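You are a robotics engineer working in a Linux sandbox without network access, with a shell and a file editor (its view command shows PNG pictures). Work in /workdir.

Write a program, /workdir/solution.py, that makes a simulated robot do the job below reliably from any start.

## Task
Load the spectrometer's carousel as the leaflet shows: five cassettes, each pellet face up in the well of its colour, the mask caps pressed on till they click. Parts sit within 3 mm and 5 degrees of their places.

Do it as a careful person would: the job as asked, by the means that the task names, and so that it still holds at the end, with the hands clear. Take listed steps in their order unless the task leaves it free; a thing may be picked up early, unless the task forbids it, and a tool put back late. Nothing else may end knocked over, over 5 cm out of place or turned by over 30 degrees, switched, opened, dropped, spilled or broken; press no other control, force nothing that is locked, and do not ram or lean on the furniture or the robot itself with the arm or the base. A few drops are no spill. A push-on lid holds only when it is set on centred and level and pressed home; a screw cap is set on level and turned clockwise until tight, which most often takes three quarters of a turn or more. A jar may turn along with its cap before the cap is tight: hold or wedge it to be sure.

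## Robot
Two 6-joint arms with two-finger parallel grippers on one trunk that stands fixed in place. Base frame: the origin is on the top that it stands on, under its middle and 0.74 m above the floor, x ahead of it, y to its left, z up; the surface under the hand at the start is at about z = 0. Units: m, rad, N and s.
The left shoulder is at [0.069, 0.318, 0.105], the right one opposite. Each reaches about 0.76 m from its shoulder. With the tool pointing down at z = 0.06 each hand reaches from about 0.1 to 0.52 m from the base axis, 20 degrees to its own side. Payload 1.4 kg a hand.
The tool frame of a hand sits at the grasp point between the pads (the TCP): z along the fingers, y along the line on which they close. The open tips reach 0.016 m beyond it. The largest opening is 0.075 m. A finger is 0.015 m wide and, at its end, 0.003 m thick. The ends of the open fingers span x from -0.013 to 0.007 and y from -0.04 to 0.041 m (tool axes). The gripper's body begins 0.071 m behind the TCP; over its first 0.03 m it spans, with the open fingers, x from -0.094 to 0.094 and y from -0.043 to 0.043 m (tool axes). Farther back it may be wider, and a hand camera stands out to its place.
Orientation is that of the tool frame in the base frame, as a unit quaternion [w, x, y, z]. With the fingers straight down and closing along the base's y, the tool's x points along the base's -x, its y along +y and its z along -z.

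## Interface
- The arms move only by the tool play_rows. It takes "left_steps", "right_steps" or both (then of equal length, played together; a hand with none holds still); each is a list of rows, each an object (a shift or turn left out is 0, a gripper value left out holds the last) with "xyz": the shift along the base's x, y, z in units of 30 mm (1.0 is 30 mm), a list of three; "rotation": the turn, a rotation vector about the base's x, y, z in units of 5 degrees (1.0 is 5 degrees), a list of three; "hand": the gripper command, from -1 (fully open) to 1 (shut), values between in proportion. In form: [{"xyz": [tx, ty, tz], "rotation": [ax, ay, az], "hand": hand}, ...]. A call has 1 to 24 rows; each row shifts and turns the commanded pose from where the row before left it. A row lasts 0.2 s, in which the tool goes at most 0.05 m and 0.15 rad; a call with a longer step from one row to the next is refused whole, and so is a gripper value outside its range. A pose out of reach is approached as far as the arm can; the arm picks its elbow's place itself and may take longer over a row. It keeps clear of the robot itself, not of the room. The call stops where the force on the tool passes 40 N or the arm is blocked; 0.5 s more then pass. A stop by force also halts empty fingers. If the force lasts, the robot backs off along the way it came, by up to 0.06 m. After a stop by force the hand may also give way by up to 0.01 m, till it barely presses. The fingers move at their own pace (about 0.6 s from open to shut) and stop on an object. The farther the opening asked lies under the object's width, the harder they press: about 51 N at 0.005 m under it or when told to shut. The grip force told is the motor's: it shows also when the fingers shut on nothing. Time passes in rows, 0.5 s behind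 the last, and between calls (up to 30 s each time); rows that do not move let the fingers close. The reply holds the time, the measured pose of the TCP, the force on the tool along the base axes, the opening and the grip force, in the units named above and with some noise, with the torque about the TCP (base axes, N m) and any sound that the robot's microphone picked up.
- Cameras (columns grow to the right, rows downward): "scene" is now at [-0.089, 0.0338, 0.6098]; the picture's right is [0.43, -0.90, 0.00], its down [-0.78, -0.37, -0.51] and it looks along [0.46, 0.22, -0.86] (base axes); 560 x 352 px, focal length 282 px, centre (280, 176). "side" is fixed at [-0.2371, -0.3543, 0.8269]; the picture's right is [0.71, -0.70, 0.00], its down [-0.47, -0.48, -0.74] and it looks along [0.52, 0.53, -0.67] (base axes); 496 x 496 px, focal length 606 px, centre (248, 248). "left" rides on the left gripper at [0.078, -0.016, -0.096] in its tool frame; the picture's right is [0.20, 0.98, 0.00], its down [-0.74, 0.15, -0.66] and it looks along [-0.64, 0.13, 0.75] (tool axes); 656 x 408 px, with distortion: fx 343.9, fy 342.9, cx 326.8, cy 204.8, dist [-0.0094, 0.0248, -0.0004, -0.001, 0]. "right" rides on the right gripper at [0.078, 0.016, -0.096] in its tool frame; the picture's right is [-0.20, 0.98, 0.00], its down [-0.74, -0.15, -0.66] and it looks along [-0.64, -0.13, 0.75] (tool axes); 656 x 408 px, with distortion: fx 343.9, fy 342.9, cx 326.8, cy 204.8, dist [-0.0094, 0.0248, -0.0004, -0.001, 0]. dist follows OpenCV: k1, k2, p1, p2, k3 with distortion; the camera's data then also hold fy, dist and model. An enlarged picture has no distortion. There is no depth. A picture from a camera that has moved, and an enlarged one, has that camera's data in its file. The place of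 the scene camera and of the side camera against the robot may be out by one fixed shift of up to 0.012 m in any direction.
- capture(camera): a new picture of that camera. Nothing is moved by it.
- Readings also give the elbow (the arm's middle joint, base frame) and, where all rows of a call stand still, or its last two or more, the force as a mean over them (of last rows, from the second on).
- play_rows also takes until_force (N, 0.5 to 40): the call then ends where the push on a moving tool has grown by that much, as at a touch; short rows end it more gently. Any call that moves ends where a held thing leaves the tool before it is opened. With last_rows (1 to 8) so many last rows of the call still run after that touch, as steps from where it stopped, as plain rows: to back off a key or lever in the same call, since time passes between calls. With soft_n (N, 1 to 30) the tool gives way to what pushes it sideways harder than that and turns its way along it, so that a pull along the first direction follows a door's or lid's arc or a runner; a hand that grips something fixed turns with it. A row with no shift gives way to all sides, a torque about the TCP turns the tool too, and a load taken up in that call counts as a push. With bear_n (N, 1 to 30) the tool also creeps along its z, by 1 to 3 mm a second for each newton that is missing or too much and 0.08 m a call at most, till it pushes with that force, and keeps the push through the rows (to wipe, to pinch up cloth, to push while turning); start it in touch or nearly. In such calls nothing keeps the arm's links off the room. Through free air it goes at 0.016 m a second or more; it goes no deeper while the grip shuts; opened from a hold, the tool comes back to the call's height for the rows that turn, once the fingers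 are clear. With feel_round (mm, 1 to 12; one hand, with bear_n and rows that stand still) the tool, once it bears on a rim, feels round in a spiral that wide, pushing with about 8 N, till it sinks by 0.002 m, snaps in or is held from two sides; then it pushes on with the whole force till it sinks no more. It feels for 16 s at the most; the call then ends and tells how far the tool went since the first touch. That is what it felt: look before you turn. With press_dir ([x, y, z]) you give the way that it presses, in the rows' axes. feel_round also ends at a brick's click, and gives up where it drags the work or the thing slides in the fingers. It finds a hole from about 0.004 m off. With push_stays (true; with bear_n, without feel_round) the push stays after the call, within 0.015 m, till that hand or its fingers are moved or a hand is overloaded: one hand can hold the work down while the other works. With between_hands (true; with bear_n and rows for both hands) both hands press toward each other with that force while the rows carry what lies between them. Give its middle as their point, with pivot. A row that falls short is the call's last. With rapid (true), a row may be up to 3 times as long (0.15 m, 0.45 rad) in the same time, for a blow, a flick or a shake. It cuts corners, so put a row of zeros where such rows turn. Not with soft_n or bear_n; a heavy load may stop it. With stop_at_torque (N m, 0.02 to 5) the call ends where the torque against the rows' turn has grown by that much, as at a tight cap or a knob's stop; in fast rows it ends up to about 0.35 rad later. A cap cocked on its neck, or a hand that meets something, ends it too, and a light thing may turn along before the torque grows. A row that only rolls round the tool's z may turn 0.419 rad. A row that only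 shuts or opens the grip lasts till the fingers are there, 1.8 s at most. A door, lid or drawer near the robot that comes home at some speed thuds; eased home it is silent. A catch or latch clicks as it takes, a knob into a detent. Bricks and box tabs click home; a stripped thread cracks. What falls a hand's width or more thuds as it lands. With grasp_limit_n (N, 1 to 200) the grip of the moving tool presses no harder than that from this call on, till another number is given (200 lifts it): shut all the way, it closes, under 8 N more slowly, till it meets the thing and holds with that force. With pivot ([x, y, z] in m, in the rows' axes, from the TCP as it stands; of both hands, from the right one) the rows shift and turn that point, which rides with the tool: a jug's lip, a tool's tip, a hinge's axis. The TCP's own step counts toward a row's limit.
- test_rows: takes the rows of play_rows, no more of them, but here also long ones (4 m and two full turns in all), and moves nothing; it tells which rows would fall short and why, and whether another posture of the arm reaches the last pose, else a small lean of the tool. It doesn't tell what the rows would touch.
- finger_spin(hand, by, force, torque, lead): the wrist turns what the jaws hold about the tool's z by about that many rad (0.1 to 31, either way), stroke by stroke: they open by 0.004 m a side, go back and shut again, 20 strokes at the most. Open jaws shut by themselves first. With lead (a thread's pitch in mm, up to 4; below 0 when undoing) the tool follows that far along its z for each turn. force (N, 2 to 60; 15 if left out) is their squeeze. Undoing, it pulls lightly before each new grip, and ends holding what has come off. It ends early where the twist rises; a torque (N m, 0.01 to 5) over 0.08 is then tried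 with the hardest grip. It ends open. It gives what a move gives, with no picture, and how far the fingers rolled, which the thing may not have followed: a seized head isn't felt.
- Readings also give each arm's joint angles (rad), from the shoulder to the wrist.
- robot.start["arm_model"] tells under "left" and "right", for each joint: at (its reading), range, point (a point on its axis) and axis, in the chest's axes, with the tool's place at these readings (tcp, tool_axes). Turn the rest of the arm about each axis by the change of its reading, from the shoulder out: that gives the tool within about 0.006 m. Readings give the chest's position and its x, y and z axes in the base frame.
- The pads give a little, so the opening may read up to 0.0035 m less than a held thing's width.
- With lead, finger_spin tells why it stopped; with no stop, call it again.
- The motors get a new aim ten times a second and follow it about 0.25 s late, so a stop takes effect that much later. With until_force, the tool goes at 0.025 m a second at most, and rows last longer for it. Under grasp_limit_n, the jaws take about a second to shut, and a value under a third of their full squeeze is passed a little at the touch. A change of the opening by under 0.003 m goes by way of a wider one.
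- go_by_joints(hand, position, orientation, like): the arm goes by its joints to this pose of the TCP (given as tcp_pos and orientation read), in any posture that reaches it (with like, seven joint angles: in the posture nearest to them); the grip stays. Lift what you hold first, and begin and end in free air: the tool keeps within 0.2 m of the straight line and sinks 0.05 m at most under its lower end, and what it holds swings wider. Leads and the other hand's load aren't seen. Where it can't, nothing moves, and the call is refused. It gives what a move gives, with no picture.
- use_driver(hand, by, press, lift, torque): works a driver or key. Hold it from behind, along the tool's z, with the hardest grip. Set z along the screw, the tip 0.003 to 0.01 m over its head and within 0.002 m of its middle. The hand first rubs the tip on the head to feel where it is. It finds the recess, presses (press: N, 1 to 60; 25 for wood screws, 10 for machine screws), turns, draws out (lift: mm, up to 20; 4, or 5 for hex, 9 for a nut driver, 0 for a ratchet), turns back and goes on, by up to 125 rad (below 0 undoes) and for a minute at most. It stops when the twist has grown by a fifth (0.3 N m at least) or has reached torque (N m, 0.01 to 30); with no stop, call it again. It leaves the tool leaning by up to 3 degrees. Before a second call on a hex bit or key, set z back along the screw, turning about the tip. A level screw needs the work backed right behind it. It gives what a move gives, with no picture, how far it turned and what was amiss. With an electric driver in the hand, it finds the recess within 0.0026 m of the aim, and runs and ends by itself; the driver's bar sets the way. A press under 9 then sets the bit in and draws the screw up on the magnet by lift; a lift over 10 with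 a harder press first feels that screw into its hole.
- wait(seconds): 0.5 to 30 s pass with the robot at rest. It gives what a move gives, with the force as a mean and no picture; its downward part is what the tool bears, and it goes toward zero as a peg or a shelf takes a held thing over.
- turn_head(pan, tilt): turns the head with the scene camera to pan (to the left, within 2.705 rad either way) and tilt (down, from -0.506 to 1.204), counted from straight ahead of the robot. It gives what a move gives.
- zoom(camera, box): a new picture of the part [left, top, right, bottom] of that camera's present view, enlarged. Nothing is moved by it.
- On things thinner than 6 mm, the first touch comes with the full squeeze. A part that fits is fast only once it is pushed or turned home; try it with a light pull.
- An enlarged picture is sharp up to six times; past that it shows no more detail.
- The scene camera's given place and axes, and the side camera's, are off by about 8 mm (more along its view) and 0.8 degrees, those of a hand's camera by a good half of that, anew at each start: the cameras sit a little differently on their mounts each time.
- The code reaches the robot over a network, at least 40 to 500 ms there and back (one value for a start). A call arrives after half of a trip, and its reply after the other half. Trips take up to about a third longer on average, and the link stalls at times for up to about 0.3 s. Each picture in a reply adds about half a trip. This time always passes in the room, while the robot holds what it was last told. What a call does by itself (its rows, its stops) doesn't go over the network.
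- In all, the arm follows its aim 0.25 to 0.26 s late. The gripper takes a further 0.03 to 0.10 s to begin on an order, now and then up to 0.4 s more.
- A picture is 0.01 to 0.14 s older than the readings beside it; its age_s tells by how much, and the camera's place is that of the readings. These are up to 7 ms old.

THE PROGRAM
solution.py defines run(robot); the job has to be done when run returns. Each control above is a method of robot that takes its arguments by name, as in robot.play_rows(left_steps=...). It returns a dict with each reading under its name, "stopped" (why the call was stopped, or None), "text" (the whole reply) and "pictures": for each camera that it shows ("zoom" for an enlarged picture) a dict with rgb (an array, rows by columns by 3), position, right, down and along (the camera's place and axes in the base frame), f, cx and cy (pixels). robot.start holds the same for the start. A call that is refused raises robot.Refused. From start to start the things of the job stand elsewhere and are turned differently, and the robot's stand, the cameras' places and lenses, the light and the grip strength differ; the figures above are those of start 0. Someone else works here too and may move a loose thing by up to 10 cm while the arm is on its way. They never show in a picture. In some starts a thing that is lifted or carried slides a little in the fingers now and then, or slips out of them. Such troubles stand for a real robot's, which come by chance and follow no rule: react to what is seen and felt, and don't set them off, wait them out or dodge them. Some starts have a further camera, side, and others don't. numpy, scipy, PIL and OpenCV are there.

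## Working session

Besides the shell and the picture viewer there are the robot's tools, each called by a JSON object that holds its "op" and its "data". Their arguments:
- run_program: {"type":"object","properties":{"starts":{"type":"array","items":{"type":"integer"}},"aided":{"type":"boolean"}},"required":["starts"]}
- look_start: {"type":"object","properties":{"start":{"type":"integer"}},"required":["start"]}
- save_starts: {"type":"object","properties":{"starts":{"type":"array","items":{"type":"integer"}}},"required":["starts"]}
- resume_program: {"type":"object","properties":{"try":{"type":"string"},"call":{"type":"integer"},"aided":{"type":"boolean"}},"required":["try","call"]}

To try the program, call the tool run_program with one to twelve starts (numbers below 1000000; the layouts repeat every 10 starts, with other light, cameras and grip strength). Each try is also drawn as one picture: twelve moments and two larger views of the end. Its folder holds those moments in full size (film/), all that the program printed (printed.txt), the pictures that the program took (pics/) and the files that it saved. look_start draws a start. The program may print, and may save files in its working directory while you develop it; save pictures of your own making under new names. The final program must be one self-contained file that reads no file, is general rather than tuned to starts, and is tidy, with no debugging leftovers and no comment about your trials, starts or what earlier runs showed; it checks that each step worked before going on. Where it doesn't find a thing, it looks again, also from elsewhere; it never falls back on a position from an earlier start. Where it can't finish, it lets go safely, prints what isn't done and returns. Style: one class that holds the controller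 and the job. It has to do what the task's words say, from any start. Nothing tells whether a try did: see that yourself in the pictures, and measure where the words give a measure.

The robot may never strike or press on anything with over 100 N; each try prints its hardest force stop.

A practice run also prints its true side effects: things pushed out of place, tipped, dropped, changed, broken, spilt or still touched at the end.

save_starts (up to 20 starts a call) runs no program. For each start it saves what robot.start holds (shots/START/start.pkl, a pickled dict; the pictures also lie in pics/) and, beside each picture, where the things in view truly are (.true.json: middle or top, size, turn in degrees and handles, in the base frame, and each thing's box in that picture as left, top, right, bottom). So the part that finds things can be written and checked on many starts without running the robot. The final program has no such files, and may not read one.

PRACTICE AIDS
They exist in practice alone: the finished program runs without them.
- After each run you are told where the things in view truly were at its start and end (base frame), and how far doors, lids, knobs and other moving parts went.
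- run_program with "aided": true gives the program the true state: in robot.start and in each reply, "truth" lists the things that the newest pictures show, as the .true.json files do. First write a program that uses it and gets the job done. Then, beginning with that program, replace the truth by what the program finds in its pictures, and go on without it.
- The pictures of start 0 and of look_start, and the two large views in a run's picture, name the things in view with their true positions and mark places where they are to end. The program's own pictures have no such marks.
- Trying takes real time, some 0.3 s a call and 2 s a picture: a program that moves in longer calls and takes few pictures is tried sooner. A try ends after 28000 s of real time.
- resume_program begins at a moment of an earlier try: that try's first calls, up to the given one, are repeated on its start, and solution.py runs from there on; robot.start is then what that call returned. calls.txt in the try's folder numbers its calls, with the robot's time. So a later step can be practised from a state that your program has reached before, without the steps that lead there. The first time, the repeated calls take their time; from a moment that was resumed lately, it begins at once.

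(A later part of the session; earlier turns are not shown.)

```bash
cd /workdir/dev; cat src/e_motion.py; cat src/z_run.py
```

```text
    # ---------------------------------------------------------------- moving

    @staticmethod
    def steps_between(path):
        """The tool's shifts and turns from each posture to the next."""
        places, axes = forward(np.asarray(path))
        turns = Rotation.from_matrix(axes[1:] @ axes[:-1].transpose(0, 2, 1)).as_rotvec()
        return np.diff(places[:, -1], axis=0), turns

    def rows_for(self, path):
        return [{"xyz": (shift / 0.03).tolist(), "rotation": (np.degrees(rotation) / 5).tolist()}
                for shift, rotation in zip(*self.steps_between(path))]

    def send(self, arm, commands, opening=None):
        """Plays a path of joint commands; raises RuntimeError where the arm doesn't get through."""
        path = [self.command[arm]]
        for command in commands:
            shifts, turns = self.steps_between(np.linspace(path[-1], command, 9))
            count = 1 + int(8 * max(norm(shifts).max() / 0.044, norm(turns).max() / 0.135))
            path += list(np.linspace(path[-1], command, count + 1)[1:])
        rows = self.rows_for(path)
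        if opening is not None:
            rows[0]["hand"] = float(1 - 2 * min(opening, WIDEST) / WIDEST)
        for start in range(0, len(rows), 24):
            self.reading = self.robot.play_rows(**{arm + "_steps": rows[start:start + 24]})
            self.snapped |= "snap" in self.reading["text"] or "click" in self.reading["text"]
            trouble = self.reading["stopped"] or ("out of reach" in self.reading["text"] and "it fell short")
            if trouble:
                self.take_up(arm)
                raise RuntimeError(f"the {arm} arm stopped: {trouble}")
        self.command[arm] = path[-1]

    def take_up(self, arm):
        """Makes the commanded pose known: the present one, or one a little above it."""
        self.command[arm] = self.joints(arm)
        for lift in (0.0, 0.03, 0.1):
            joints = np.clip(self.joints(arm) - lift * SHOULDER, LOWER, UPPER)
            places, axes = forward(joints)
            sign = -SIDE[arm]
            like = [sign * joints[0], joints[1], 0.0, *joints[2:4], sign * joints[4] + np.pi / 2, sign * joints[5]]
            try:
                self.reading = self.robot.go_by_joints(
                    hand=arm, position=(FOOT[arm] + places[-1]).tolist(), like=[float(angle) for angle in like],
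                    orientation=np.roll(Rotation.from_matrix(axes).as_quat(), 1).tolist())
            except self.robot.Refused:
                continue
            self.reading, self.command[arm] = self.robot.wait(seconds=0.5), joints
            break

    def follow(self, arm, path, push=None, learn=False):
        """Takes the joints along a path, leading each by its friction, and leaves them unloaded.

        With push, a force at the fingertips is kept up on the way. With learn, the friction is
        corrected by what each joint falls short.
        """
        joints, way, commands = self.joints(arm), np.zeros(6, int), []
        far, rest = abs(path[-1] - joints).max() > 0.03, self.command[arm] if push is None else joints
        for goal in path:
            moving = abs(goal - joints) > 0.0012
            way, joints = np.where(moving, np.sign(goal - joints), way).astype(int), np.where(moving, goal, joints)
            lag = LAG + LAG_PER_LOAD * abs(weight(joints)) + self.extra_lag[arm][way, range(6)]
            load = 0 if push is None else push @ self.jacobian(arm, joints, PAD) / STIFFNESS
            rest = np.where(way != 0, joints, rest)
            commands.append(rest + way * lag + load)
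        self.send(arm, commands + commands[-1:] * (1 + far) + [rest + load])
        if learn:
            short = np.clip(way * (joints - self.joints(arm)), -0.008, 0.008)
            self.extra_lag[arm][way, range(6)] = np.clip(self.extra_lag[arm][way, range(6)] + 0.5 * short,
                                                         -0.6 * LAG, 0.02)

    def grip(self, arm, opening):
        self.send(arm, [self.command[arm]], opening)
        return self.reading[arm + "_opening"]

    def hindrance(self, arm, path):
        """What the robot says where it would be in its own way on a path; None where it wouldn't."""
        picked = [path[k] for k in np.unique(np.linspace(0, len(path) - 1, 24).astype(int))]
        reply = self.robot.test_rows(**{arm + "_steps": self.rows_for([self.command[arm], *picked])})
        return reply["text"] if "hand would fall short" in reply["text"] else None

    def eased(self, corners):
        """Postures along a path with corners, a row apart, spaced for a gentle start and end."""
        fine = np.vstack([np.linspace(start, end, 16) for start, end in zip(corners, corners[1:])])
        shifts, turns = self.steps_between(fine)
        rows = np.r_[0, np.cumsum(np.maximum(norm(shifts) / 0.036, norm(turns) / 0.105) + 1e-9)]
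        counts = np.arange(1, int(rows[-1]) + 4)
        times = np.cumsum(np.minimum(1, np.minimum(counts / 2, counts[::-1] / 3)))
        return np.array([np.interp(times / times[-1] * rows[-1], rows, joint) for joint in fine.T]).T

    def raised(self, arm, joints, heights):
        """Postures with the tool higher by these heights: straight up, or else by the shoulder alone."""
        place, axes = self.pose(arm, joints)
        reach, heights = self.polar(arm, place)[1], np.reshape(heights, (-1, 1))
        straight = self.solve(arm, place + heights * UP, np.tile(axes, (len(heights), 1, 1)))
        if reach < 0.5 and np.isfinite(straight).all():
            return straight
        return joints - SHOULDER * heights / max(reach - 0.02, 0.1)

    def headroom(self, arm, joints, floor=CRUISE):
        """How far the hand, with what it holds, has to rise to be above a height."""
        centres, radii = self.body(arm, joints)
        return floor - (centres[:-5, 2] - radii[:-5]).min()

    def uncramped(self, arm, path):
        """The beginning of a path, as far as the robot's own parts leave room for it."""
        room = self.room(arm, path, self.reading[arm + "_opening"])
        return path[np.minimum.accumulate(room) > min(0.008, room[0] - 0.004)]

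    def ascent(self, arm, joints, floor=CRUISE):
        """Postures that lift the hand over a height, and higher on a stretched arm, which wavers."""
        height = max(0.0, self.headroom(arm, joints, floor + np.interp(joints[2], (0.6, 1.0), (0.025, 0))))
        return self.uncramped(arm, self.raised(arm, joints, np.r_[0, min(0.003, height), np.linspace(0, height, 6)[1:]]))

    def rise(self, arm, floor=CRUISE):
        path = self.ascent(arm, self.joints(arm), floor)
        if abs(path[-1] - path[0]).max() > 0.005:
            self.follow(arm, path[1:])

    def settle(self, arm, point, target, tolerance, ahead=0.0):
        """Brings a point of the tool to a target with the shoulder and the wrist.

        The tolerance is one length, or one for each of the base's axes. With ahead, only the wrist
        moves: it aims so that lowering the shoulder by about that angle will bring the point there.
        Returns the angle that is then left.
        """
        for leniency in (1, 1, 1, 1, 1.3, 1.6, 2, 2.5, 3, np.inf):
            joints = self.joints(arm) + ahead * SHOULDER
            place, axes = self.pose(arm, joints)
            jacobian, step = self.jacobian(arm, joints, point)[:, (1, 3, 4)], np.zeros(6)
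            step[[1, 3, 4]] = np.linalg.solve(jacobian.T @ jacobian + 0.04 ** 2 * np.eye(3),
                                              jacobian.T @ (target - place - axes @ point))
            if ahead:
                ahead, step[1] = ahead + step[1], 0
            if norm(jacobian @ step[[1, 3, 4]] / tolerance) < leniency:
                return ahead
            self.follow(arm, [self.joints(arm) + step], learn=True)


def run(robot):
    CarouselLoader(robot).load()
```

```bash
cd /workdir/dev; cat src/f_plan.py
```

```text
    # ---------------------------------------------------------------- planning

    @staticmethod
    def clearance(centres, radii, cylinders):
        """For each posture, the least distance between its balls and some upright cylinders."""
        cylinders = np.array(cylinders)
        near = (cylinders[:, :2] + cylinders[:, 2:3] > centres[..., :2].min((0, 1)) - 0.1).all(1)
        near &= (cylinders[:, :2] - cylinders[:, 2:3] < centres[..., :2].max((0, 1)) + 0.1).all(1)
        x, y, radius, foot, top = np.float32(cylinders[near]).T
        east, north, high = np.float32(np.moveaxis(centres, -1, 0)[..., None])
        apart = np.maximum(np.hypot(east - x, north - y) - radius, np.maximum(foot - high, high - top))
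        return (apart.min(-1, initial=1) - radii - 0.003 * (radii > 0)).min(-1)

    @staticmethod
    def room(arm, joints, opening):
        """For each posture, how far the arm keeps from the robot's own parts, as the robot's guard reckons it."""
        balls = GUARDED + np.outer(np.arange(len(GUARDED)) < 2, (0, opening / 2, 0, 0))
        balls = np.vstack([balls, balls * (1, -1, 1, 1), (0.082, -0.018 * SIDE[arm], -0.117, 0.024)])
        places, axes = forward(joints)
        places = places + FOOT[arm]
        hand = places[:, -1:] + balls[:, :3] @ np.swapaxes(axes, -1, -2)
        centres = np.hstack([hand, places[:, 4:5], np.linspace(places[:, 2], places[:, 1], 5, axis=1)])
        radii = np.r_[balls[:, 3], 0.042, 0.048, [0.033] * 4]
        gaps = [from_rod(centres, start, end) - radii - radius for start, end, radius in OWN_PARTS]
        return np.hstack([*gaps, from_rod(hand, places[:, :1], places[:, 1:2]) - balls[:, 3] - 0.037]).min(1)

    def gaps(self, arm, joints, opening, cylinders, laden=True):
        """For each posture: the gap to known things, to ground never seen bare, and the lowest height.

        What stands unknown on the table is taken to taper upward; beyond its edges there may be walls.
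        """
        centres, radii = self.body(arm, joints, opening, laden)
        centres, radii = centres[:, :-2], radii[:-2]
        room = self.room(arm, joints, opening) - self.guard_margin
        known = np.minimum(self.clearance(centres, radii, cylinders), room / 2)
        cells = self.cell(centres)
        unknown = (np.minimum(centres[..., 2] / 6 - self.inland[cells], -0.01 - self.off_table[cells]) - radii).min(-1)
        return known, unknown, (centres[..., 2] - radii - 0.003 * (radii > 0)).min(-1)

    def risks(self, arm, joints, opening, cylinders):
        """What speaks against each of some postures at a part; infinite where one can't be taken."""
        costs, valid = np.full(len(joints), np.inf), joints[:, 2] >= self.least_elbow
        if valid.any():
            joints = joints[valid]
            known, unknown, lowest = self.gaps(arm, joints, opening, cylinders, laden=False)
            cost = 5 * np.exp(-known / 0.004) + 40 * np.clip(0.02 - unknown, 0, 0.1)
            cost += np.exp(-np.minimum(joints - LOWER, UPPER - joints) / 0.1).sum(-1)
            cost += 30 * np.maximum(0, 1 - joints[:, 2]) ** 2
            for other, shunned in self.shunned:
                cost += 5 * (other == arm) * np.exp(-(norm(joints - shunned) / 0.3) ** 2)
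            costs[valid] = np.where((known > 0.0005) & (lowest > 0.001), cost, np.inf)
        return costs

    @staticmethod
    def hold_at(part, lean, tip=0.0):
        """Where a part's foot and axis lie in the frame of a tool that grips it at a lean.

        The part is tipped from upright by an angle, toward the heading of the tool.
        """
        form, up, axis = KINDS[part.kind], attitude(0, lean).T @ UP, attitude(0, lean + tip).T @ UP
        across = np.interp(lean, (-0.6, 0.35, 1.0), (-0.007, -0.003, 0.002))
        corner = min((x - across) * up[0] for x in (-0.01, 0.005))
        depth = form.height / 2 - form.hold if abs(np.cos(tip)) > 0.5 else 0.006
        return held_as(part, np.array([across, 0, PAD[2]]) + (depth + corner) * up - form.height / 2 * axis, axis)

    def stance(self, arm, hold, ground, cylinders, tip=0.0, headings=HEADINGS):
        """The best posture and opening for a hand whose part rests over a point at a tip, or None."""
        form, found = KINDS[hold.part.kind], []
        axes = attitude(self.polar(arm, ground)[0] + headings, hold.lean - tip)
        middle = ground + half_height(form, np.cos(tip)) * UP
        joints = self.solve(arm, middle - axes @ (hold.foot + form.height / 2 * hold.axis), axes)
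        for margin, extra in ((0.007, 0), (0.0035, 1.5)):
            opening = 2 * (form.radius + margin)
            costs = self.risks(arm, joints, opening, cylinders) + 0.7 * headings ** 2 + extra
            if np.isfinite(costs.min()):
                found.append(Record(arm=arm, hold=hold, opening=opening, cost=costs.min(), stroke=None,
                                    joints=joints[costs.argmin()], axis=axes[costs.argmin()] @ hold.axis))
        return cheapest(found)

    @staticmethod
    def landings(hold):
        """The tips at which a held part can be let go, the best first.

        Each tells how many quarter turns from upright the part will then come to rest.
        """
        form, found = KINDS[hold.part.kind], []
        brinks = np.pi / 2 + np.array([-1, 1]) * np.arctan2(form.height / 2, form.radius)
        for tip in (0.0, np.pi / 2, -np.pi / 2, np.pi, *wrapped(hold.lean - LEANS)):
            if LEANS[0] - 0.05 < wrapped(hold.lean - tip) < LEANS[-1] + 0.05 and abs(abs(tip) - brinks).min() > 0.24:
                turns = (abs(tip) > brinks).sum()
                fall = abs(abs(tip) - turns * np.pi / 2)
                found.append(Record(tip=tip, turns=turns, fall=fall, cost=12 * turns + 8 * fall))
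        return sorted(found, key=lambda landing: landing.cost)

    def grasps(self, arm, part, ground, axis, cylinders, leans=LEANS):
        """The best stance at each lean for gripping a part that rests over a point, with its axis so."""
        ways, found = [(np.arccos(axis[2]), HEADINGS)], []
        if abs(axis[2]) < 0.5:
            headings = np.arctan2(axis[1], axis[0]) - self.polar(arm, ground)[0] + np.array([0, -0.1, 0.1])
            ways = [(np.pi / 2, wrapped(headings)), (-np.pi / 2, wrapped(headings + np.pi))]
        for (tip, headings), lean in product(ways, leans):
            if grasp := self.stance(arm, self.hold_at(part, lean, tip), ground, cylinders, tip, headings):
                grasp.cost += 3 * (lean - 0.33) ** 2 if axis[2] > 0.5 else self.landings(grasp.hold)[0].cost
                found.append(grasp)
        return found

    def main_arm(self):
        return min(SIDE, key=lambda arm: self.polar(arm, self.carousel())[1])

    def placing(self, hold, well):
        foot = np.r_[self.foot(well)[:2], KINDS[hold.part.kind].seat]
        return self.stance(self.main_arm(), hold, foot, self.obstacles([well, hold.part, *well.stack]))

    def plan(self, part, well=None, spared=()):
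        """The cheapest way to take up a part: for a well, for setting it aside, or failing that to drag it."""
        main, cylinders, upright = self.main_arm(), self.around(part, spared), part.axis[2] > 0.5
        placings = [self.placing(self.hold_at(part, lean), well) for lean in LEANS if well and upright]
        placings = {placing.hold.lean: placing.cost for placing in placings if placing}
        detour = 4 + min((cost + 3 * (lean - 0.33) ** 2 for lean, cost in placings.items()), default=0)
        plans = [grasp for arm in SIDE for grasp in self.grasps(arm, part, self.ground(part), part.axis, cylinders)]
        for grasp in plans:
            lean = grasp.hold.lean
            direct = placings.get(lean, np.inf) + 30 * max(0, lean - 0.55, 0.1 - lean)
            grasp.hold.aside = grasp.arm != main or direct > detour
            grasp.cost += detour + 2 * (grasp.arm != main) if grasp.hold.aside else direct
        if self.ground(part)[2] < 0.005 and all(grasp.cost > (25 if upright else 50) for grasp in plans):
            plans += [self.plan_drag(arm, part, cylinders) for arm in SIDE]
        return cheapest(plans)

    def awkwardness(self, arm, points):
        """How far points lie out of an arm's easy reach, or too near to the robot and the carousel."""
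        x, y, radius, foot, top = np.array(self.fixtures()).T[..., None]
        lacking = np.where(top > 0.04, 0.12, 0.03) + radius - np.hypot(points[:, 0] - x, points[:, 1] - y)
        return np.maximum(0, self.polar(arm, points)[1] - 0.58) + (lacking * (foot < 0.2)).max(0).clip(0)

    def plan_drag(self, arm, part, cylinders):
        """A stroke with the shut fingers on a part's top that draws it to a better place, or None.

        It holds best where the fingers reach past the far rim and bear on it with their sloping side.
        A part that rolls goes half as far as the fingers, so they begin well beyond it.
        """
        form, (*middle, girth, _, height) = KINDS[part.kind], self.cylinder(part)
        top, plans = np.array([*middle, height]), []
        bearing, reach = self.polar(arm, top)
        length = 0.04 if reach < 0.58 else np.clip(reach - 0.6, 0.02, 0.04)
        ways = -turn(2, bearing + np.radians(np.arange(0, 360, 20)))[..., 0]
        gains = (self.awkwardness(arm, top[None]) - self.awkwardness(arm, top + length * ways)) / length
        x, y, radius, foot, _ = np.array(cylinders).T[..., None]
        headings = np.arange(-0.6, 0.61, 0.1) if reach > 0.58 else np.arange(-3, 3.1, 0.25)
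        leans = np.arange(0.95, 1.41, 0.05) if reach > 0.58 else np.arange(0.3, 1.3, 0.15)
        axes = np.array([attitude(bearing + heading, lean, roll)
                         for heading, lean, roll in product(headings, leans, (-np.pi / 2, np.pi / 2))])
        for way, gain in zip(ways[gains > 0.6], gains[gains > 0.6]):
            lane = top + np.linspace(0.3, 1, 4)[:, None] * length * way
            if ((np.hypot(lane[:, 0] - x, lane[:, 1] - y) < radius + girth + 0.002) & (foot < 0.03)).any():
                continue
            wedged = (abs(np.arccos(-axes[:, 2, 2]) - 1.05) < 0.11) & (unit(axes[:, :2, 2]) @ way[:2] < -0.93)
            strokes = [(behind, form.drag, axes) for behind in (0.01, 0.005, 0.0, -0.005, -0.01)]
            if wedged.any() and abs(part.axis[2]) > 0.5:
                strokes.append((form.edges[0, 0, 0] + 0.007, 3.0, axes[wedged]))
            if abs(part.axis[2]) < 0.5 and abs(part.axis @ way) < 0.7:
                flat = (-axes[:, 2, 2] < np.cos(0.9)) & (unit(axes[:, :2, 2]) @ way[:2] < -0.8)
                strokes += [(length / 2 + spare, 1.0, axes[flat]) for spare in (0.01, 0.005) if flat.any()]
            for behind, force, tools in strokes:
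                tips = top - behind * way + np.outer((0, length), way)
                ends = [self.solve(arm, tip - tools @ PAD, tools) for tip in tips]
                costs = sum(self.risks(arm, joints, 0, cylinders) for joints in ends) / 2
                costs += 28 - 3 * gain - 300 * behind + 4 * (1 + tools[:, 2, 2]) + 25 * (part.axis[2] < 0.5)
                if np.isfinite(costs.min()):
                    plans.append(Record(arm=arm, hold=Record(part=part), opening=0, cost=costs.min(),
                                        joints=ends[0][costs.argmin()], stroke=length * way, force=force))
        return cheapest(plans)

    def plan_clearing(self, part, depth=2):
        """A plan for a neighbour that keeps the hand from a part, or None."""
        others = [thing for kind in ORDER for thing in self.loose(kind) if thing is not part]
        others = sorted(others, key=lambda thing: norm(self.foot(thing) - self.foot(part)))[:6]
        others = [thing for thing in others if norm(self.foot(thing) - self.foot(part)) < 0.2]
        if not self.plan(part, spared=others):
            return None
        blockers = [thing for thing in others if self.plan(part, spared=[thing])] or others
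        plan = cheapest(self.plan(thing) for thing in blockers)
        if not plan and depth > 1:
            plan = cheapest(self.plan_clearing(thing, depth - 1) for thing in blockers[:3])
        return plan

    def free_spots(self, arm):
        """Places on the table with room round them, each with what speaks against it, the best first."""
        room = CELL * cv2.distanceTransform(np.uint8(self.bare & ~self.taken()), cv2.DIST_L2, 5)
        costs = 40 * np.maximum(0, 0.075 - room) + 1.5 * norm(GROUND - self.pose(arm)[0])
        costs += 10 * np.maximum(0, abs(self.polar(self.main_arm(), GROUND)[1] - 0.38) - 0.12)
        costs += norm(GROUND - self.carousel())
        costs[(room < KINDS[self.held[arm].part.kind].radius + 0.008) | (self.polar(arm, GROUND)[1] > 0.7)] = np.inf
        spots = []
        while len(spots) < 60 and np.isfinite(costs.min()):
            spots.append((GROUND.reshape(-1, 3)[costs.argmin()], costs.min()))
            costs[norm(GROUND - spots[-1][0]) < 0.04] = np.inf
        return spots

    def plan_landing(self, arm, landing, spot, cost):
        """A stance that lets the held part go at a spot where the main arm takes it easily, or None."""
        hold, cylinders = self.held[arm], self.obstacles()
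        headings = np.radians([-100, -80, 80, 100]) if landing.turns == 1 else HEADINGS
        stance = any_plan(self.stance(arm, hold, spot + drop * UP, cylinders, landing.tip, headings)
                          for drop in (0, 0.006)[:1 + (landing.tip != 0)])
        if not stance:
            return None
        stance.axis = (UP, unit(stance.axis * (1, 1, 0)), -UP)[landing.turns]
        leans = LEANS if landing.turns else (0.2, 0.4)
        again = cheapest(self.grasps(self.main_arm(), hold.part, spot, stance.axis, cylinders, leans))
        if again:
            stance.cost, stance.spot, stance.fall = stance.cost + again.cost + cost, spot, landing.fall
        return again and stance

    def plan_aside(self, arm):
        """A stance that sets the held part on free table, as nearly upright as the hand can, or None."""
        spots = self.free_spots(arm)
        return any_plan(cheapest(islice(filter(None, (self.plan_landing(arm, landing, *spot) for spot in spots)), 8))
                        for landing in self.landings(self.held[arm]))

    def way_out(self, arm, joints, opening):
        """A posture beside a cramped one, from which the arm folds most freely."""
        place, axes = self.pose(arm, joints)
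        shifts = [far * way + up * UP for far, way, up in
                  product((0.05, 0.1), turn(2, np.arange(8) * np.pi / 4)[..., 0], (0.0, 0.04))]
        postures = self.solve(arm, place + shifts, np.tile(axes, (len(shifts), 1, 1)))

        def gap(posture):
            path = np.vstack([np.linspace(joints, posture, 6)[2:], np.linspace(posture, folded(posture), 12)])
            return min(0.01, self.gaps(arm, path, opening, self.obstacles())[0].min())

        return max([joints, *postures[np.isfinite(postures).all(-1)]], key=gap)

    def routes(self, arm, goal, opening):
        """Paths of postures to a goal that keep clear of the things, by way of higher or more folded ones."""
        cylinders, ends = self.obstacles(), [self.joints(arm), goal]
        for cramped in (False, True):
            start, end = (self.way_out(arm, joints, opening) if cramped else joints for joints in ends)
            options = [[], [np.r_[end[0], start[1:]]], [np.r_[start[0], end[1:]]]]
            pairs = [[self.raised(arm, joints, height)[0] for joints in (start, end)] for height in (0.02, 0.04, 0.08)]
            pairs += [[folded(joints, share) for joints in (start, end)] for share in (0.3, 0.6, 1.0)]
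            options += [option for pair in pairs for option in (pair[:1], pair[1:], pair)]
            plans = []
            for option in options:
                path = self.eased([ends[0], start, *option, end, goal])
                fine = np.vstack([*ends, path, (path[1:] + path[:-1]) / 2])
                known, unknown, lowest = self.gaps(arm, fine, opening, cylinders)
                if known.min() > min(0.003, *(known[:2] - 0.001)) and (abs(fine.clip(LOWER, UPPER) - fine) < 0.04).all():
                    cost = 0.1 * len(path) + 10 * np.exp(-known / 0.006).mean() + 10 * np.exp(-known.min() / 0.006)
                    cost += 200 * np.clip(0.02 - unknown, 0, 0.1).mean() + 100 * np.clip(0.02 - unknown, 0, 0.1).max()
                    plans.append(Record(path=path, cost=cost + 300 * max(0, CRUISE - 0.008 - lowest.min())))
            yield from (plan.path for plan in sorted(plans, key=lambda plan: plan.cost)[:3])

    def make_room(self, arm, postures):
        """Folds the other arm and swings it to where it keeps clear of some postures of this one."""
        other = next(other for other in SIDE if other != arm)
        centres, radii = self.body(arm, np.array(postures))
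        now = self.joints(other)

        def gap(joints):
            balls, sizes = self.body(other, joints)
            return (norm(centres[:, radii > 0, None] - balls[::3]) - radii[radii > 0, None] - sizes[::3]).min()

        if abs(now - FOLDED)[1:].max() > 0.1 or gap(now) < 0.05:
            swings = SIDE[other] * np.arange(-0.4, 2.3, 0.2)
            swing = max(swings, key=lambda swing: min(gap(FOLDED + swing * SWING), 0.09) - 0.005 * abs(swing - now[0]))
            self.travel(other, FOLDED + swing * SWING, alone=True)

    def travel(self, arm, goal, opening=None, onward=(), alone=False):
        """Takes an arm to a posture through free air, if it can also go onward from there; a held part stays held."""
        if opening is not None and not self.held[arm] and abs(opening - self.reading[arm + "_opening"]) > 0.002:
            self.grip(arm, opening)
        if abs(goal - self.joints(arm)).max() < 0.01:
            return None
        trouble = f"the {arm} arm has no free way"
        for path in self.routes(arm, goal, self.reading[arm + "_opening"]):
            if not alone:
                self.make_room(arm, [*path, *onward])
            if not (trouble := self.hindrance(arm, [*path, *onward])):
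                self.follow(arm, path)
                return self.take_up(arm)
        raise RuntimeError(trouble)
```

```bash
cd /workdir/dev; cat src/g_skill.py
```

```text
    # ---------------------------------------------------------------- handling the parts

    def lookouts(self, stance, thing, floor):
        """Postures above a stance from which the hand's camera sees a thing, the best first."""
        arm, cylinders = stance.arm, self.obstacles()
        above = self.ascent(arm, stance.joints, floor)[-1]
        place, axes = self.pose(arm, above)
        aside = unit(np.cross(UP, axes[:, 2] - axes[:, 0]))
        shifts = np.array([ahead * np.cross(aside, UP) + side * aside + up * UP for up in (0, 0.04)
                           for ahead in (0, -0.03, 0.03, -0.06, 0.06) for side in (0, -0.035, 0.035)])
        postures = self.solve(arm, place + shifts, np.tile(axes, (len(shifts), 1, 1)))
        opening = self.reading[arm + "_opening"] if self.held[arm] else stance.opening
        costs = self.risks(arm, postures, opening, cylinders) + 25 * norm(shifts)
        others = [self.cylinder(other) for other in self.things if other is not thing]
        for k in np.flatnonzero(np.isfinite(costs)):
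            view = self.preview(arm, postures[k])
            self.cover_fingers(view, opening)
            points, _, _, shown = self.outline(view, thing.kind, self.foot(thing), thing.axis)
            shown &= ~self.shadowed(view, points, self.screens(view) + others)
            costs[k] += 20 * max(0, 0.7 - shown.mean()) ** 2 + 2 * (1 - shown.mean()) - 3 * unit(view.eye - self.top(thing))[2]
            if self.gaps(arm, np.linspace(postures[k], above, 4), opening, cylinders)[0].min() < 0.003:
                costs[k] = np.inf
        found = []
        while len(found) < 3 and np.isfinite(costs.min()):
            found.append(postures[costs.argmin()])
            costs[norm(shifts - shifts[costs.argmin()]) < 0.045] = np.inf
        return found or [above]

    def hover(self, stance, thing, floor=CRUISE, discover=()):
        """Goes above a stance and looks for a thing, from up to three sides; returns the last view."""
        arm, expected = stance.arm, self.foot(thing)
        for lookout in self.lookouts(stance, thing, floor):
            self.travel(arm, lookout, stance.opening, [stance.joints])
            self.check_hold(arm)
            view = self.look(arm, discover, focus=expected)
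            if thing in view.seen or thing not in self.things:
                break
        return view

    def lower(self, arm, goal, height):
        """Goes over a posture, then straight down to a height above it."""
        start = max(height, self.pose(arm)[0][2] - self.pose(arm, goal)[0][2])
        heights = height + (start - height) * np.linspace(1, 0, 4 + int((start - height) / 0.008)) ** 1.5
        path = self.uncramped(arm, self.raised(arm, goal, heights[::-1]))[::-1]
        self.follow(arm, [*self.eased([self.joints(arm), path[0]]), *path[1:]])

    def reconsider(self, view, part):
        """Tries the other places and ways in which a part could rest, if it has fallen or fits poorly."""
        fit, screens, ground = part.fit, part.fit.screens, self.ground(part)
        within = 0.02 * view.focal[0] / norm(fit.top - view.eye)
        for axes in ([UP], LYING) if fit.quality < 0.85 else ():
            for other in self.search(view, part.kind, axes, ground, within=within, screens=screens, most=3):
                fallen = part.fallen or abs(other.axis @ part.axis) < 0.5
                other = self.refit(view, other, screens, fallen)
                if other and other.quality > max(fit.quality, part.fit.quality) + 0.12:
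                    fit, part.fallen = other, fallen
        moved, fit = fit is not part.fit, part.fallen and self.refit(view, fit, screens) or fit
        axis = resting(fit.axis)
        if moved or axis @ part.axis < 0.5:
            ground[:2] = (fit.foot + fit.top)[:2] / 2
            self.set_down(part, self.foot_over(part.kind, ground, axis), 0.01, axis)
            self.correct(view, self.top(part), fit.top, fit.spread, part.slot)
        part.fallen &= abs(axis[2]) < 0.5

    def sight(self, plan):
        """Hovers over the part of a plan and finds it afresh; returns how far its place was off."""
        part = plan.hold.part
        expected, axis = self.ground(part), part.axis
        view = self.hover(plan, part, max(CRUISE, self.cylinder(part)[4] + 0.019), ORDER)
        if part not in view.seen:
            self.lose(part)
            self.discover(view, part.kind)
            raise RuntimeError(f"a {part.kind} isn't where it was")
        self.reconsider(view, part)
        if part.axis @ axis < 0.99:
            raise RuntimeError(f"a {part.kind} lies otherwise than it seemed")
        return self.ground(part) - expected

    def pick(self, grasp):
        arm, hold, part = grasp.arm, grasp.hold, grasp.hold.part
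        self.sight(grasp)
        form, ground, axes = KINDS[part.kind], self.ground(part), self.pose(arm, grasp.joints)[1]
        middle, point = self.foot(part) + form.height / 2 * part.axis, hold.foot + form.height / 2 * hold.axis
        goal, cylinders = self.solve(arm, middle - axes @ point, axes), self.around(part)
        if self.risks(arm, goal[None], grasp.opening, cylinders)[0] > grasp.cost + 3:
            raise RuntimeError(f"a {part.kind} needs another grasp")
        height = self.headroom(arm, goal, self.cylinder(part)[4] + 0.004)
        self.lower(arm, goal, height)
        place, axes = self.pose(arm, self.raised(arm, goal, height)[0])
        self.settle(arm, point, place + axes @ point, 0.2 * (grasp.opening - 2 * form.radius))
        self.lower(arm, goal, 0)
        self.settle(arm, point, middle, (0.0016, 0.0016, 0.001))
        place, axes = self.pose(arm)
        if abs(place + axes @ point - middle)[2] > 0.003 + 0.001 * part.failures:
            raise RuntimeError(f"the hand doesn't come to rest at a {part.kind}")
        if abs(self.grip(arm, 0) + 0.0013 - 2 * form.radius) > 0.003:
            self.grip(arm, grasp.opening)
            self.set_down(part, self.foot(part), 0.01, part.axis)
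            raise RuntimeError(f"the fingers missed a {part.kind}")
        place, axes = self.pose(arm)
        axis = unit(part.axis @ axes * (1, 0, 1))
        self.held[arm] = held_as(part, (middle - place) @ axes * (1, 0, 1) - form.height / 2 * axis, axis, hold.aside)
        self.forget(part)
        away = sum((unit(ground - (x, y, ground[2])) for x, y, radius, low, top in cylinders
                    if np.hypot(*(ground[:2] - (x, y))) < radius + form.radius + 0.003
                    and low < 0.03 and top > ground[2] + 0.005), np.zeros(3))
        beside = self.solve(arm, place + 0.005 * unit(away) + 0.0005 * UP, axes)
        if away.any() and np.isfinite(beside).all():
            self.follow(arm, np.linspace(self.joints(arm), beside, 3)[1:])
        self.rise(arm, max(CRUISE, ground[2] + 0.04))
        self.check_hold(arm)

    def check_hold(self, arm):
        if self.held[arm] and self.reading[arm + "_opening"] < 0.008:
            raise RuntimeError(f"a {self.held[arm].part.kind} slipped out of the fingers")

    def drag(self, plan):
        arm, part = plan.arm, plan.hold.part
        shift = self.sight(plan)
        place, axes = self.pose(arm, plan.joints)
        path = self.solve(arm, place + shift + np.linspace(0, 1, 9)[:, None] * plan.stroke, np.tile(axes, (9, 1, 1)))
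        if not np.isfinite(path).all():
            raise RuntimeError(f"a {part.kind} needs another stroke")
        self.lower(arm, path[0], 0.01)
        place, axes = self.pose(arm, self.raised(arm, path[0], 0.01)[0])
        self.settle(arm, PAD, place + axes @ PAD, 0.002)
        self.set_down(part, self.foot(part) + 0.7 * plan.stroke, 0.012, part.axis)
        self.tumbled.add(part.kind)
        self.follow(arm, [*self.raised(arm, path[0], [0.006, 0.003]), *path], push=-plan.force * UP)
        self.rise(arm)

    def measure_hold(self, view):
        """Finds in a picture how the part lies in the fingers."""
        arm = view.camera
        hold, (place, axes) = self.held[arm], self.pose(arm)
        form, (foot, axis) = KINDS[hold.part.kind], self.held_pose(arm)
        for slide, least in ((0.0, 0.6), (0.005, 0.75), (0.009, 0.75), (0.0, 0.5)):
            fit = self.fit(view, hold.part.kind, foot - slide * axis, axis, lean=0.06)
            if fit and fit.quality > least:
                break
        else:
            raise RuntimeError(f"the {hold.part.kind} in the fingers isn't recognised")
        miss = fit.top - foot - form.height * axis
        slid = norm(np.cross(miss, unit(fit.top - view.eye))) > 0.0022
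        top = fit.top - fit.spread @ np.linalg.solve(np.eye(3) * (0.004 if slid else 0.0008) ** 2 + fit.spread, miss)
        axis = unit(fit.axis @ axes * (1, 0, 1))
        self.held[arm] = held_as(hold.part, (top - place) @ axes - form.height * axis, axis)

    def release(self, stance, foot, spread, floor=CRUISE, axis=UP):
        """Opens the fingers round a part that comes to rest at a place and lifts the hand off it."""
        arm, part = stance.arm, stance.hold.part
        self.send(arm, [self.joints(arm)])
        self.grip(arm, stance.opening)
        self.held[arm] = None
        self.set_down(part, foot, spread, axis)
        self.rise(arm, floor)

    def set_aside(self, arm):
        stance = self.plan_aside(arm)
        if not stance:
            raise RuntimeError("there is no free place on the table")
        self.shunned.append((arm, stance.joints))
        self.travel(arm, self.ascent(arm, stance.joints)[-1], onward=[stance.joints])
        self.check_hold(arm)
        self.look(arm, ORDER, focus=stance.spot)
        if self.gaps(arm, stance.joints[None], stance.opening, self.obstacles())[0] < 0.0005:
            raise RuntimeError("a place on the table is no longer free")
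        self.lower(arm, stance.joints, 0.002)
        self.follow(arm, [stance.joints], push=-0.5 * UP)
        self.check_hold(arm)
        part = stance.hold.part
        ground = np.r_[self.cylinder(part, self.held_pose(arm))[:2], 0]
        self.release(stance, self.foot_over(part.kind, ground, stance.axis), 0.004 + 0.015 * stance.fall, axis=stance.axis)
        self.shunned.pop()
        self.look(arm)

    def insert(self, arm, well):
        part = self.held[arm].part
        form, stance = KINDS[part.kind], self.placing(self.held[arm], well)
        below = (well.stack or [well])[-1]
        floor = max(self.top(below)[2] + 0.024, CRUISE)
        view = self.hover(stance, below, floor)
        self.measure_hold(view)
        if below not in view.seen and part.failures < 2:
            raise RuntimeError(f"the {below.kind} of the {well.colour} well isn't seen")
        hold = self.held[arm]
        stance = self.placing(hold, well)
        if not stance:
            raise RuntimeError(f"the {part.kind} lies awkwardly in the fingers")
        seat = np.r_[self.foot(below if part.kind != "cap" else well.stack[0])[:2], form.seat]
        aim = seat + (0, 0.0015, -0.0015)[part.failures % 3] * unit((view.eye - seat) * (1, 1, 0)) * part.jammed
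        axes = self.pose(arm, stance.joints)[1]
        goal = self.solve(arm, aim - axes @ hold.foot, axes)
        self.snapped = False
        for entry in form.entries:
            self.enter(arm, goal, aim, entry - form.seat)
        self.seat(arm, goal, aim)
        if part.kind == "cap" and not self.snapped:
            self.follow(arm, self.raised(arm, goal, [0.0, 0.003, 0.006]))
            self.seat(arm, goal, aim)
        part.well = well
        well.stack.append(part)
        floor = max(floor, form.seat + form.height + 0.012)
        self.release(stance, seat, 0.004, floor)
        self.check_seat(stance, well, floor)

    def enter(self, arm, goal, seat, height):
        """Aims the held part at a guide whose mouth is at a height above its seat, and starts it in."""
        point, reach = self.held[arm].foot, self.polar(arm, seat)[1] - 0.02
        mouth = self.raised(arm, goal, height - 0.001)[0]
        self.lower(arm, mouth - 0.005 / reach * SHOULDER, 0)
        ahead = self.settle(arm, point, seat + (height - 0.001) * UP, 0.0005, ahead=0.005 / reach)
        ahead += min(0.004, height - 0.001) / reach
        self.follow(arm, self.joints(arm) + np.linspace(0.25, 1, 4)[:, None] * ahead * SHOULDER)

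    def seat(self, arm, goal, seat):
        """Lowers the held part onto its seat; a cap is pressed until it clicks."""
        kind, height = self.held[arm].part.kind, self.held_pose(arm)[0][2] - seat[2]
        if height > 0.003:
            self.follow(arm, self.raised(arm, goal, np.linspace(height, 0, 2 + int(height / 0.004))[1:]))
        slack = max(0.004, 0.4 * (KINDS[kind].entries[-1] - seat[2]))
        for force in (4, 10, 16, 24) if kind == "cap" else (1, 3):
            self.follow(arm, [self.joints(arm)], push=-force * UP)
            down = self.held_pose(arm)[0][2] < seat[2] + slack
            if (self.snapped and force > 4) if kind == "cap" else down:
                break
        self.check_hold(arm)
        if not (down or self.snapped):
            self.held[arm].part.jammed = True
            raise RuntimeError(f"the {kind} didn't go in")

    def check_seat(self, stance, well, floor):
        """Looks whether the part that was put in last sits centred and level; if not, it is loose again."""
        part = well.stack[-1]
        seat = self.foot(well.stack[1] if part.kind == "pellet" else well)
        view = self.look(stance.arm)
        if part not in view.seen:
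            view = self.hover(stance, part, floor)
        if part in view.seen:
            fit = self.fit(view, part.kind, part.fit.foot, part.fit.axis, view.screens, lean=0.2) or part.fit
            if norm((self.foot(part) - seat)[:2]) < 0.0028 and norm(fit.axis[:2]) < (0.06 if part.kind == "pellet" else 0.15):
                return
        part.well = None
        well.stack.pop()
        raise RuntimeError(f"the {part.kind} in the {well.colour} well doesn't sit right")
```

```bash
cd /workdir/dev; cat src/h_job.py
```

```text
    # ---------------------------------------------------------------- the job

    def missing(self):
        """The kinds of which fewer than five are known."""
        known = [thing.kind for thing in self.things] + [hold.part.kind for hold in self.held.values() if hold]
        return [kind for kind in ("cap", "support", "body", "pellet", "well") if known.count(kind) < 5]

    def park(self, swing):
        for arm in sorted(SIDE, key=lambda arm: -norm((self.joints(arm) - FOLDED)[1:])):
            self.travel(arm, FOLDED + SWING * SIDE[arm] * swing, alone=True)

    def survey(self):
        """Folds both arms aside, another way each time, and looks over the whole table with the scene camera."""
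        self.surveys += 1
        self.park((1.7, 1.1, 0.1)[self.surveys % 3])
        size = np.array(self.robot.start["pictures"]["scene"]["rgb"].shape[1::-1])
        half = size / 2 * min(1, self.robot.start["pictures"]["scene"]["f"] / 620)
        middle = np.r_[size / 2 - half, size / 2 + half]
        low = np.r_[size[0] / 2 - 1.3 * half[0], size[1] - 2.6 * half[1], size[0] / 2 + 1.3 * half[0], size[1]]
        tiles = [(pan, 1.17, middle) for pan in (0.55, -0.55)] + [(pan, 0.76, middle) for pan in (-1.2, -0.6, 0, 0.6, 1.2)]
        tiles += [(1.6, 1.17, middle), (1.4, 1.2, low), (-1.4, 1.2, low), (-1.6, 1.17, middle)]
        for pan, tilt, box in tiles:
            self.reading = self.robot.turn_head(pan=pan, tilt=tilt)
            self.look("scene", ("cap", "support", "body", "pellet", "well"),
                      [int(edge) for edge in np.clip(box, 0, np.tile(size, 2))])
        if self.loose("well"):
            self.reading = self.robot.turn_head(pan=float(np.arctan2(*self.carousel()[1::-1])), tilt=0.95)

    def viewpoints(self, arm, bearings, reaches, headings):
        """The postures above the table, at all these combinations, that are clear of everything."""
        bearing, reach, heading = (grid.ravel() for grid in np.meshgrid(bearings, reaches, headings, indexing="ij"))
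        places = self.base(arm) + reach[:, None] * turn(2, bearing)[..., 0] + 0.135 * UP
        joints = self.solve(arm, places, attitude(bearing + heading, np.interp(reach, (0.3, 0.5), (0.05, 0.3))))
        joints = joints[np.isfinite(joints).all(-1)]
        if len(joints):
            known, unknown, _ = self.gaps(arm, joints, WIDEST, self.obstacles())
            joints = joints[(known > 0.015) & (unknown > 0.015)]
        return joints

    def calibrate(self, arm):
        """Shows a hand's camera the known things from several postures, which tells the arm's errors."""
        if arm in self.calibrated:
            return
        bearing, reach = self.polar(arm, self.carousel())
        reaches, views = min(reach, 0.44) * np.array([1, 0.85, 0.7, 0.55]), []
        postures = [FOLDED + SWING * bearing]
        for swing, heading in ((0, 0), (-0.25, 0.9), (0.25, -0.9)):
            postures += list(self.viewpoints(arm, bearing + swing, reaches, heading)[:1])
        for posture in postures:
            self.travel(arm, posture, WIDEST)
            views.append(self.look(arm, self.missing()))
        self.find_fingertips(views)
        self.calibrated.append(arm)

    def explore(self):
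        """Looks with a hand's camera at the part of the table where most is still in doubt."""
        self.searches += 1
        if self.searches % 6 == 0:
            self.tumbled.update(kind for kind in ORDER if kind in self.missing() and self.searches > 6)
            return self.survey()
        doubt = self.doubt * self.table * (self.in_reach(GROUND) & ~self.taken())
        cells = np.argsort(-doubt, axis=None)[:1500]
        points, doubt, plans = GROUND.reshape(-1, 3)[cells] + 0.01 * UP, doubt.ravel()[cells], []
        for arm in SIDE:
            screens = [cylinder for cylinder in self.obstacles() if cylinder[4] > 0.015]
            for joints in self.viewpoints(arm, np.arange(-2.4, 2.5, 0.3), (0.17, 0.3, 0.45), (0, -0.9, 0.9, -1.6, 1.6)):
                view = self.preview(arm, joints)
                pixels, depth = self.project(view, points)
                shown = (depth > 0.05) & (norm(points - view.eye) < 0.45) & self.open_at(view, pixels, 30)
                shown &= (pixels[:, 1] < 0.45 * view.size[1]) | (abs(pixels[:, 0] / view.size[0] - 0.5) > 0.35)
                gain = doubt[shown][~self.shadowed(view, points[shown], screens)].sum()
                gain *= (1 if arm in self.calibrated else 0.3) / (4 + norm(joints - self.joints(arm)))
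                shunned = any(other == arm and norm(joints - posture) < 0.1 for other, posture in self.shunned)
                plans.append(Record(arm=arm, joints=joints, cost=-gain * (not shunned)))
        plan = cheapest(plans)
        self.shunned.append((plan.arm, plan.joints))
        self.calibrate(plan.arm)
        self.travel(plan.arm, plan.joints, WIDEST)
        self.look(plan.arm, self.missing())

    def next_wells(self):
        """The kind of part that is due, and the wells that lack it, the far ones first."""
        wells = sorted(self.loose("well"), key=lambda well: -self.polar(self.main_arm(), self.foot(well))[1])
        stage = min(len(well.stack) for well in wells)
        return (ORDER[stage], [well for well in wells if len(well.stack) == stage]) if stage < len(ORDER) else (None, [])

    def fetch(self, kind, wells):
        """Takes up a part that is due, or makes one easier to take."""
        main = self.main_arm()
        parts = sorted(self.loose(kind), key=lambda part: part.failures + self.polar(main, self.foot(part))[1])
        parts = [part for part in parts if self.ground(part)[2] > 0.005] or parts
        pairs = [(part, well) for well in wells for part in parts if part.colour in ("plain", well.colour)]
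        if not pairs:
            return self.explore()
        for self.least_elbow, self.guard_margin in ((STEADY_ELBOW, self.guard_margin), (LOWER[2], 0.0)):
            plan = any_plan(self.plan(part, well) for part, well in pairs[:5])
            if plan := plan or any_plan(self.plan_clearing(part) for part, _ in pairs[:5]):
                break
        else:
            for part in [part for other in ORDER for part in self.loose(other) if part.score < 2 or other == kind]:
                self.lose(part)
            raise RuntimeError(f"no hand can get at a {kind}")
        if plan.arm not in self.calibrated:
            return self.calibrate(plan.arm)
        try:
            (self.pick if plan.stroke is None else self.drag)(plan)
        except RuntimeError:
            self.shunned.append((plan.arm, plan.joints))
            plan.hold.part.failures += 1
            self.guard_margin += 0.003
            raise
        self.guard_margin = 0.0

    def deliver(self, arm, kind, wells):
        """Puts the held part in its well, or on the table where it has to be gripped anew."""
        hold = self.held[arm]
        wells = [well for well in wells if hold.part.kind == kind and hold.part.colour in ("plain", well.colour)]
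        well = not hold.aside and next((well for well in wells if self.placing(hold, well)), None)
        if not well:
            return self.set_aside(arm)
        try:
            self.insert(arm, well)
        except RuntimeError:
            hold.part.failures += 1
            if self.held[arm]:
                self.held[arm].aside = hold.part.failures % 3 == 0
            raise

    def recover(self):
        """Lifts both hands clear after a mishap and notes what has left the fingers."""
        for arm in SIDE:
            if self.held[arm] and self.reading[arm + "_opening"] < 0.008:
                self.suspect(self.pose(arm)[0])
                self.tumbled.add(self.held[arm].part.kind)
                self.held[arm] = None
            self.rise(arm, 0.09 if self.on_carousel(self.pose(arm)[0]) else CRUISE)

    def drop_stray_wells(self):
        """Drops from the map what was taken for a well but doesn't lie on a circle with the others."""
        wells = self.loose("well")
        feet = np.array([self.foot(well) for well in wells]).reshape(-1, 3)
        chords = 2 * PITCH_RADIUS * np.sin(np.radians([36, 72]))
        partners = (abs(norm(feet[:, None] - feet)[..., None] - chords) < 0.015).any(-1).sum(-1)
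        for well, count in zip(wells, partners):
            if count < partners.max() - 1 and not well.stack:
                self.lose(well)

    def advance(self):
        """Does the next thing that the job needs."""
        arm = next((arm for arm in SIDE if self.held[arm]), None)
        self.drop_stray_wells()
        if not self.loose("well"):
            self.survey()
        elif self.main_arm() not in self.calibrated:
            self.calibrate(self.main_arm())
        elif "well" in self.missing() or (self.missing() and self.searches < self.search_until and not arm):
            self.explore()
        elif arm:
            self.deliver(arm, *self.next_wells())
        else:
            self.fetch(*self.next_wells())

    def loaded(self):
        return sum(len(well.stack) for well in self.loose("well"))

    def attempt(self, action, *arguments):
        """Runs an action; after a mishap it lifts the hands clear. Tells whether it went through."""
        try:
            action(*arguments)
            return True
        except (RuntimeError, self.robot.Refused) as error:
            print(f"Mishap: {error}")
            if action != self.recover:
                self.attempt(self.recover)
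            return False

    def begin(self):
        self.view_of("scene", self.robot.start["pictures"]["scene"])
        for arm in SIDE:
            self.take_up(arm)
        for arm in SIDE:
            self.follow(arm, self.eased([self.joints(arm), FOLDED + SWING * self.joints(arm)[0]]))

    def finish(self):
        """Sets down what is still held, takes the hands away and tells what is left undone."""
        for arm in SIDE:
            for _ in range(3):
                if self.held[arm]:
                    self.attempt(self.set_aside, arm)
        self.attempt(self.park, 1.1)
        stacks = {well.colour: well.stack for well in self.loose("well")}
        for colour in TONES:
            lacking = ORDER[len(stacks.get(colour, ())):]
            if lacking:
                print(f"Not done: the {colour} well lacks its {', '.join(lacking)}.")

    def load(self):
        self.attempt(self.begin)
        best = idle = 0
        while best < len(TONES) * len(ORDER) and idle < PATIENCE:
            self.attempt(self.advance)
            best, idle = (self.loaded(), 0) if self.loaded() > best else (best, idle + 1)
        self.finish()
```

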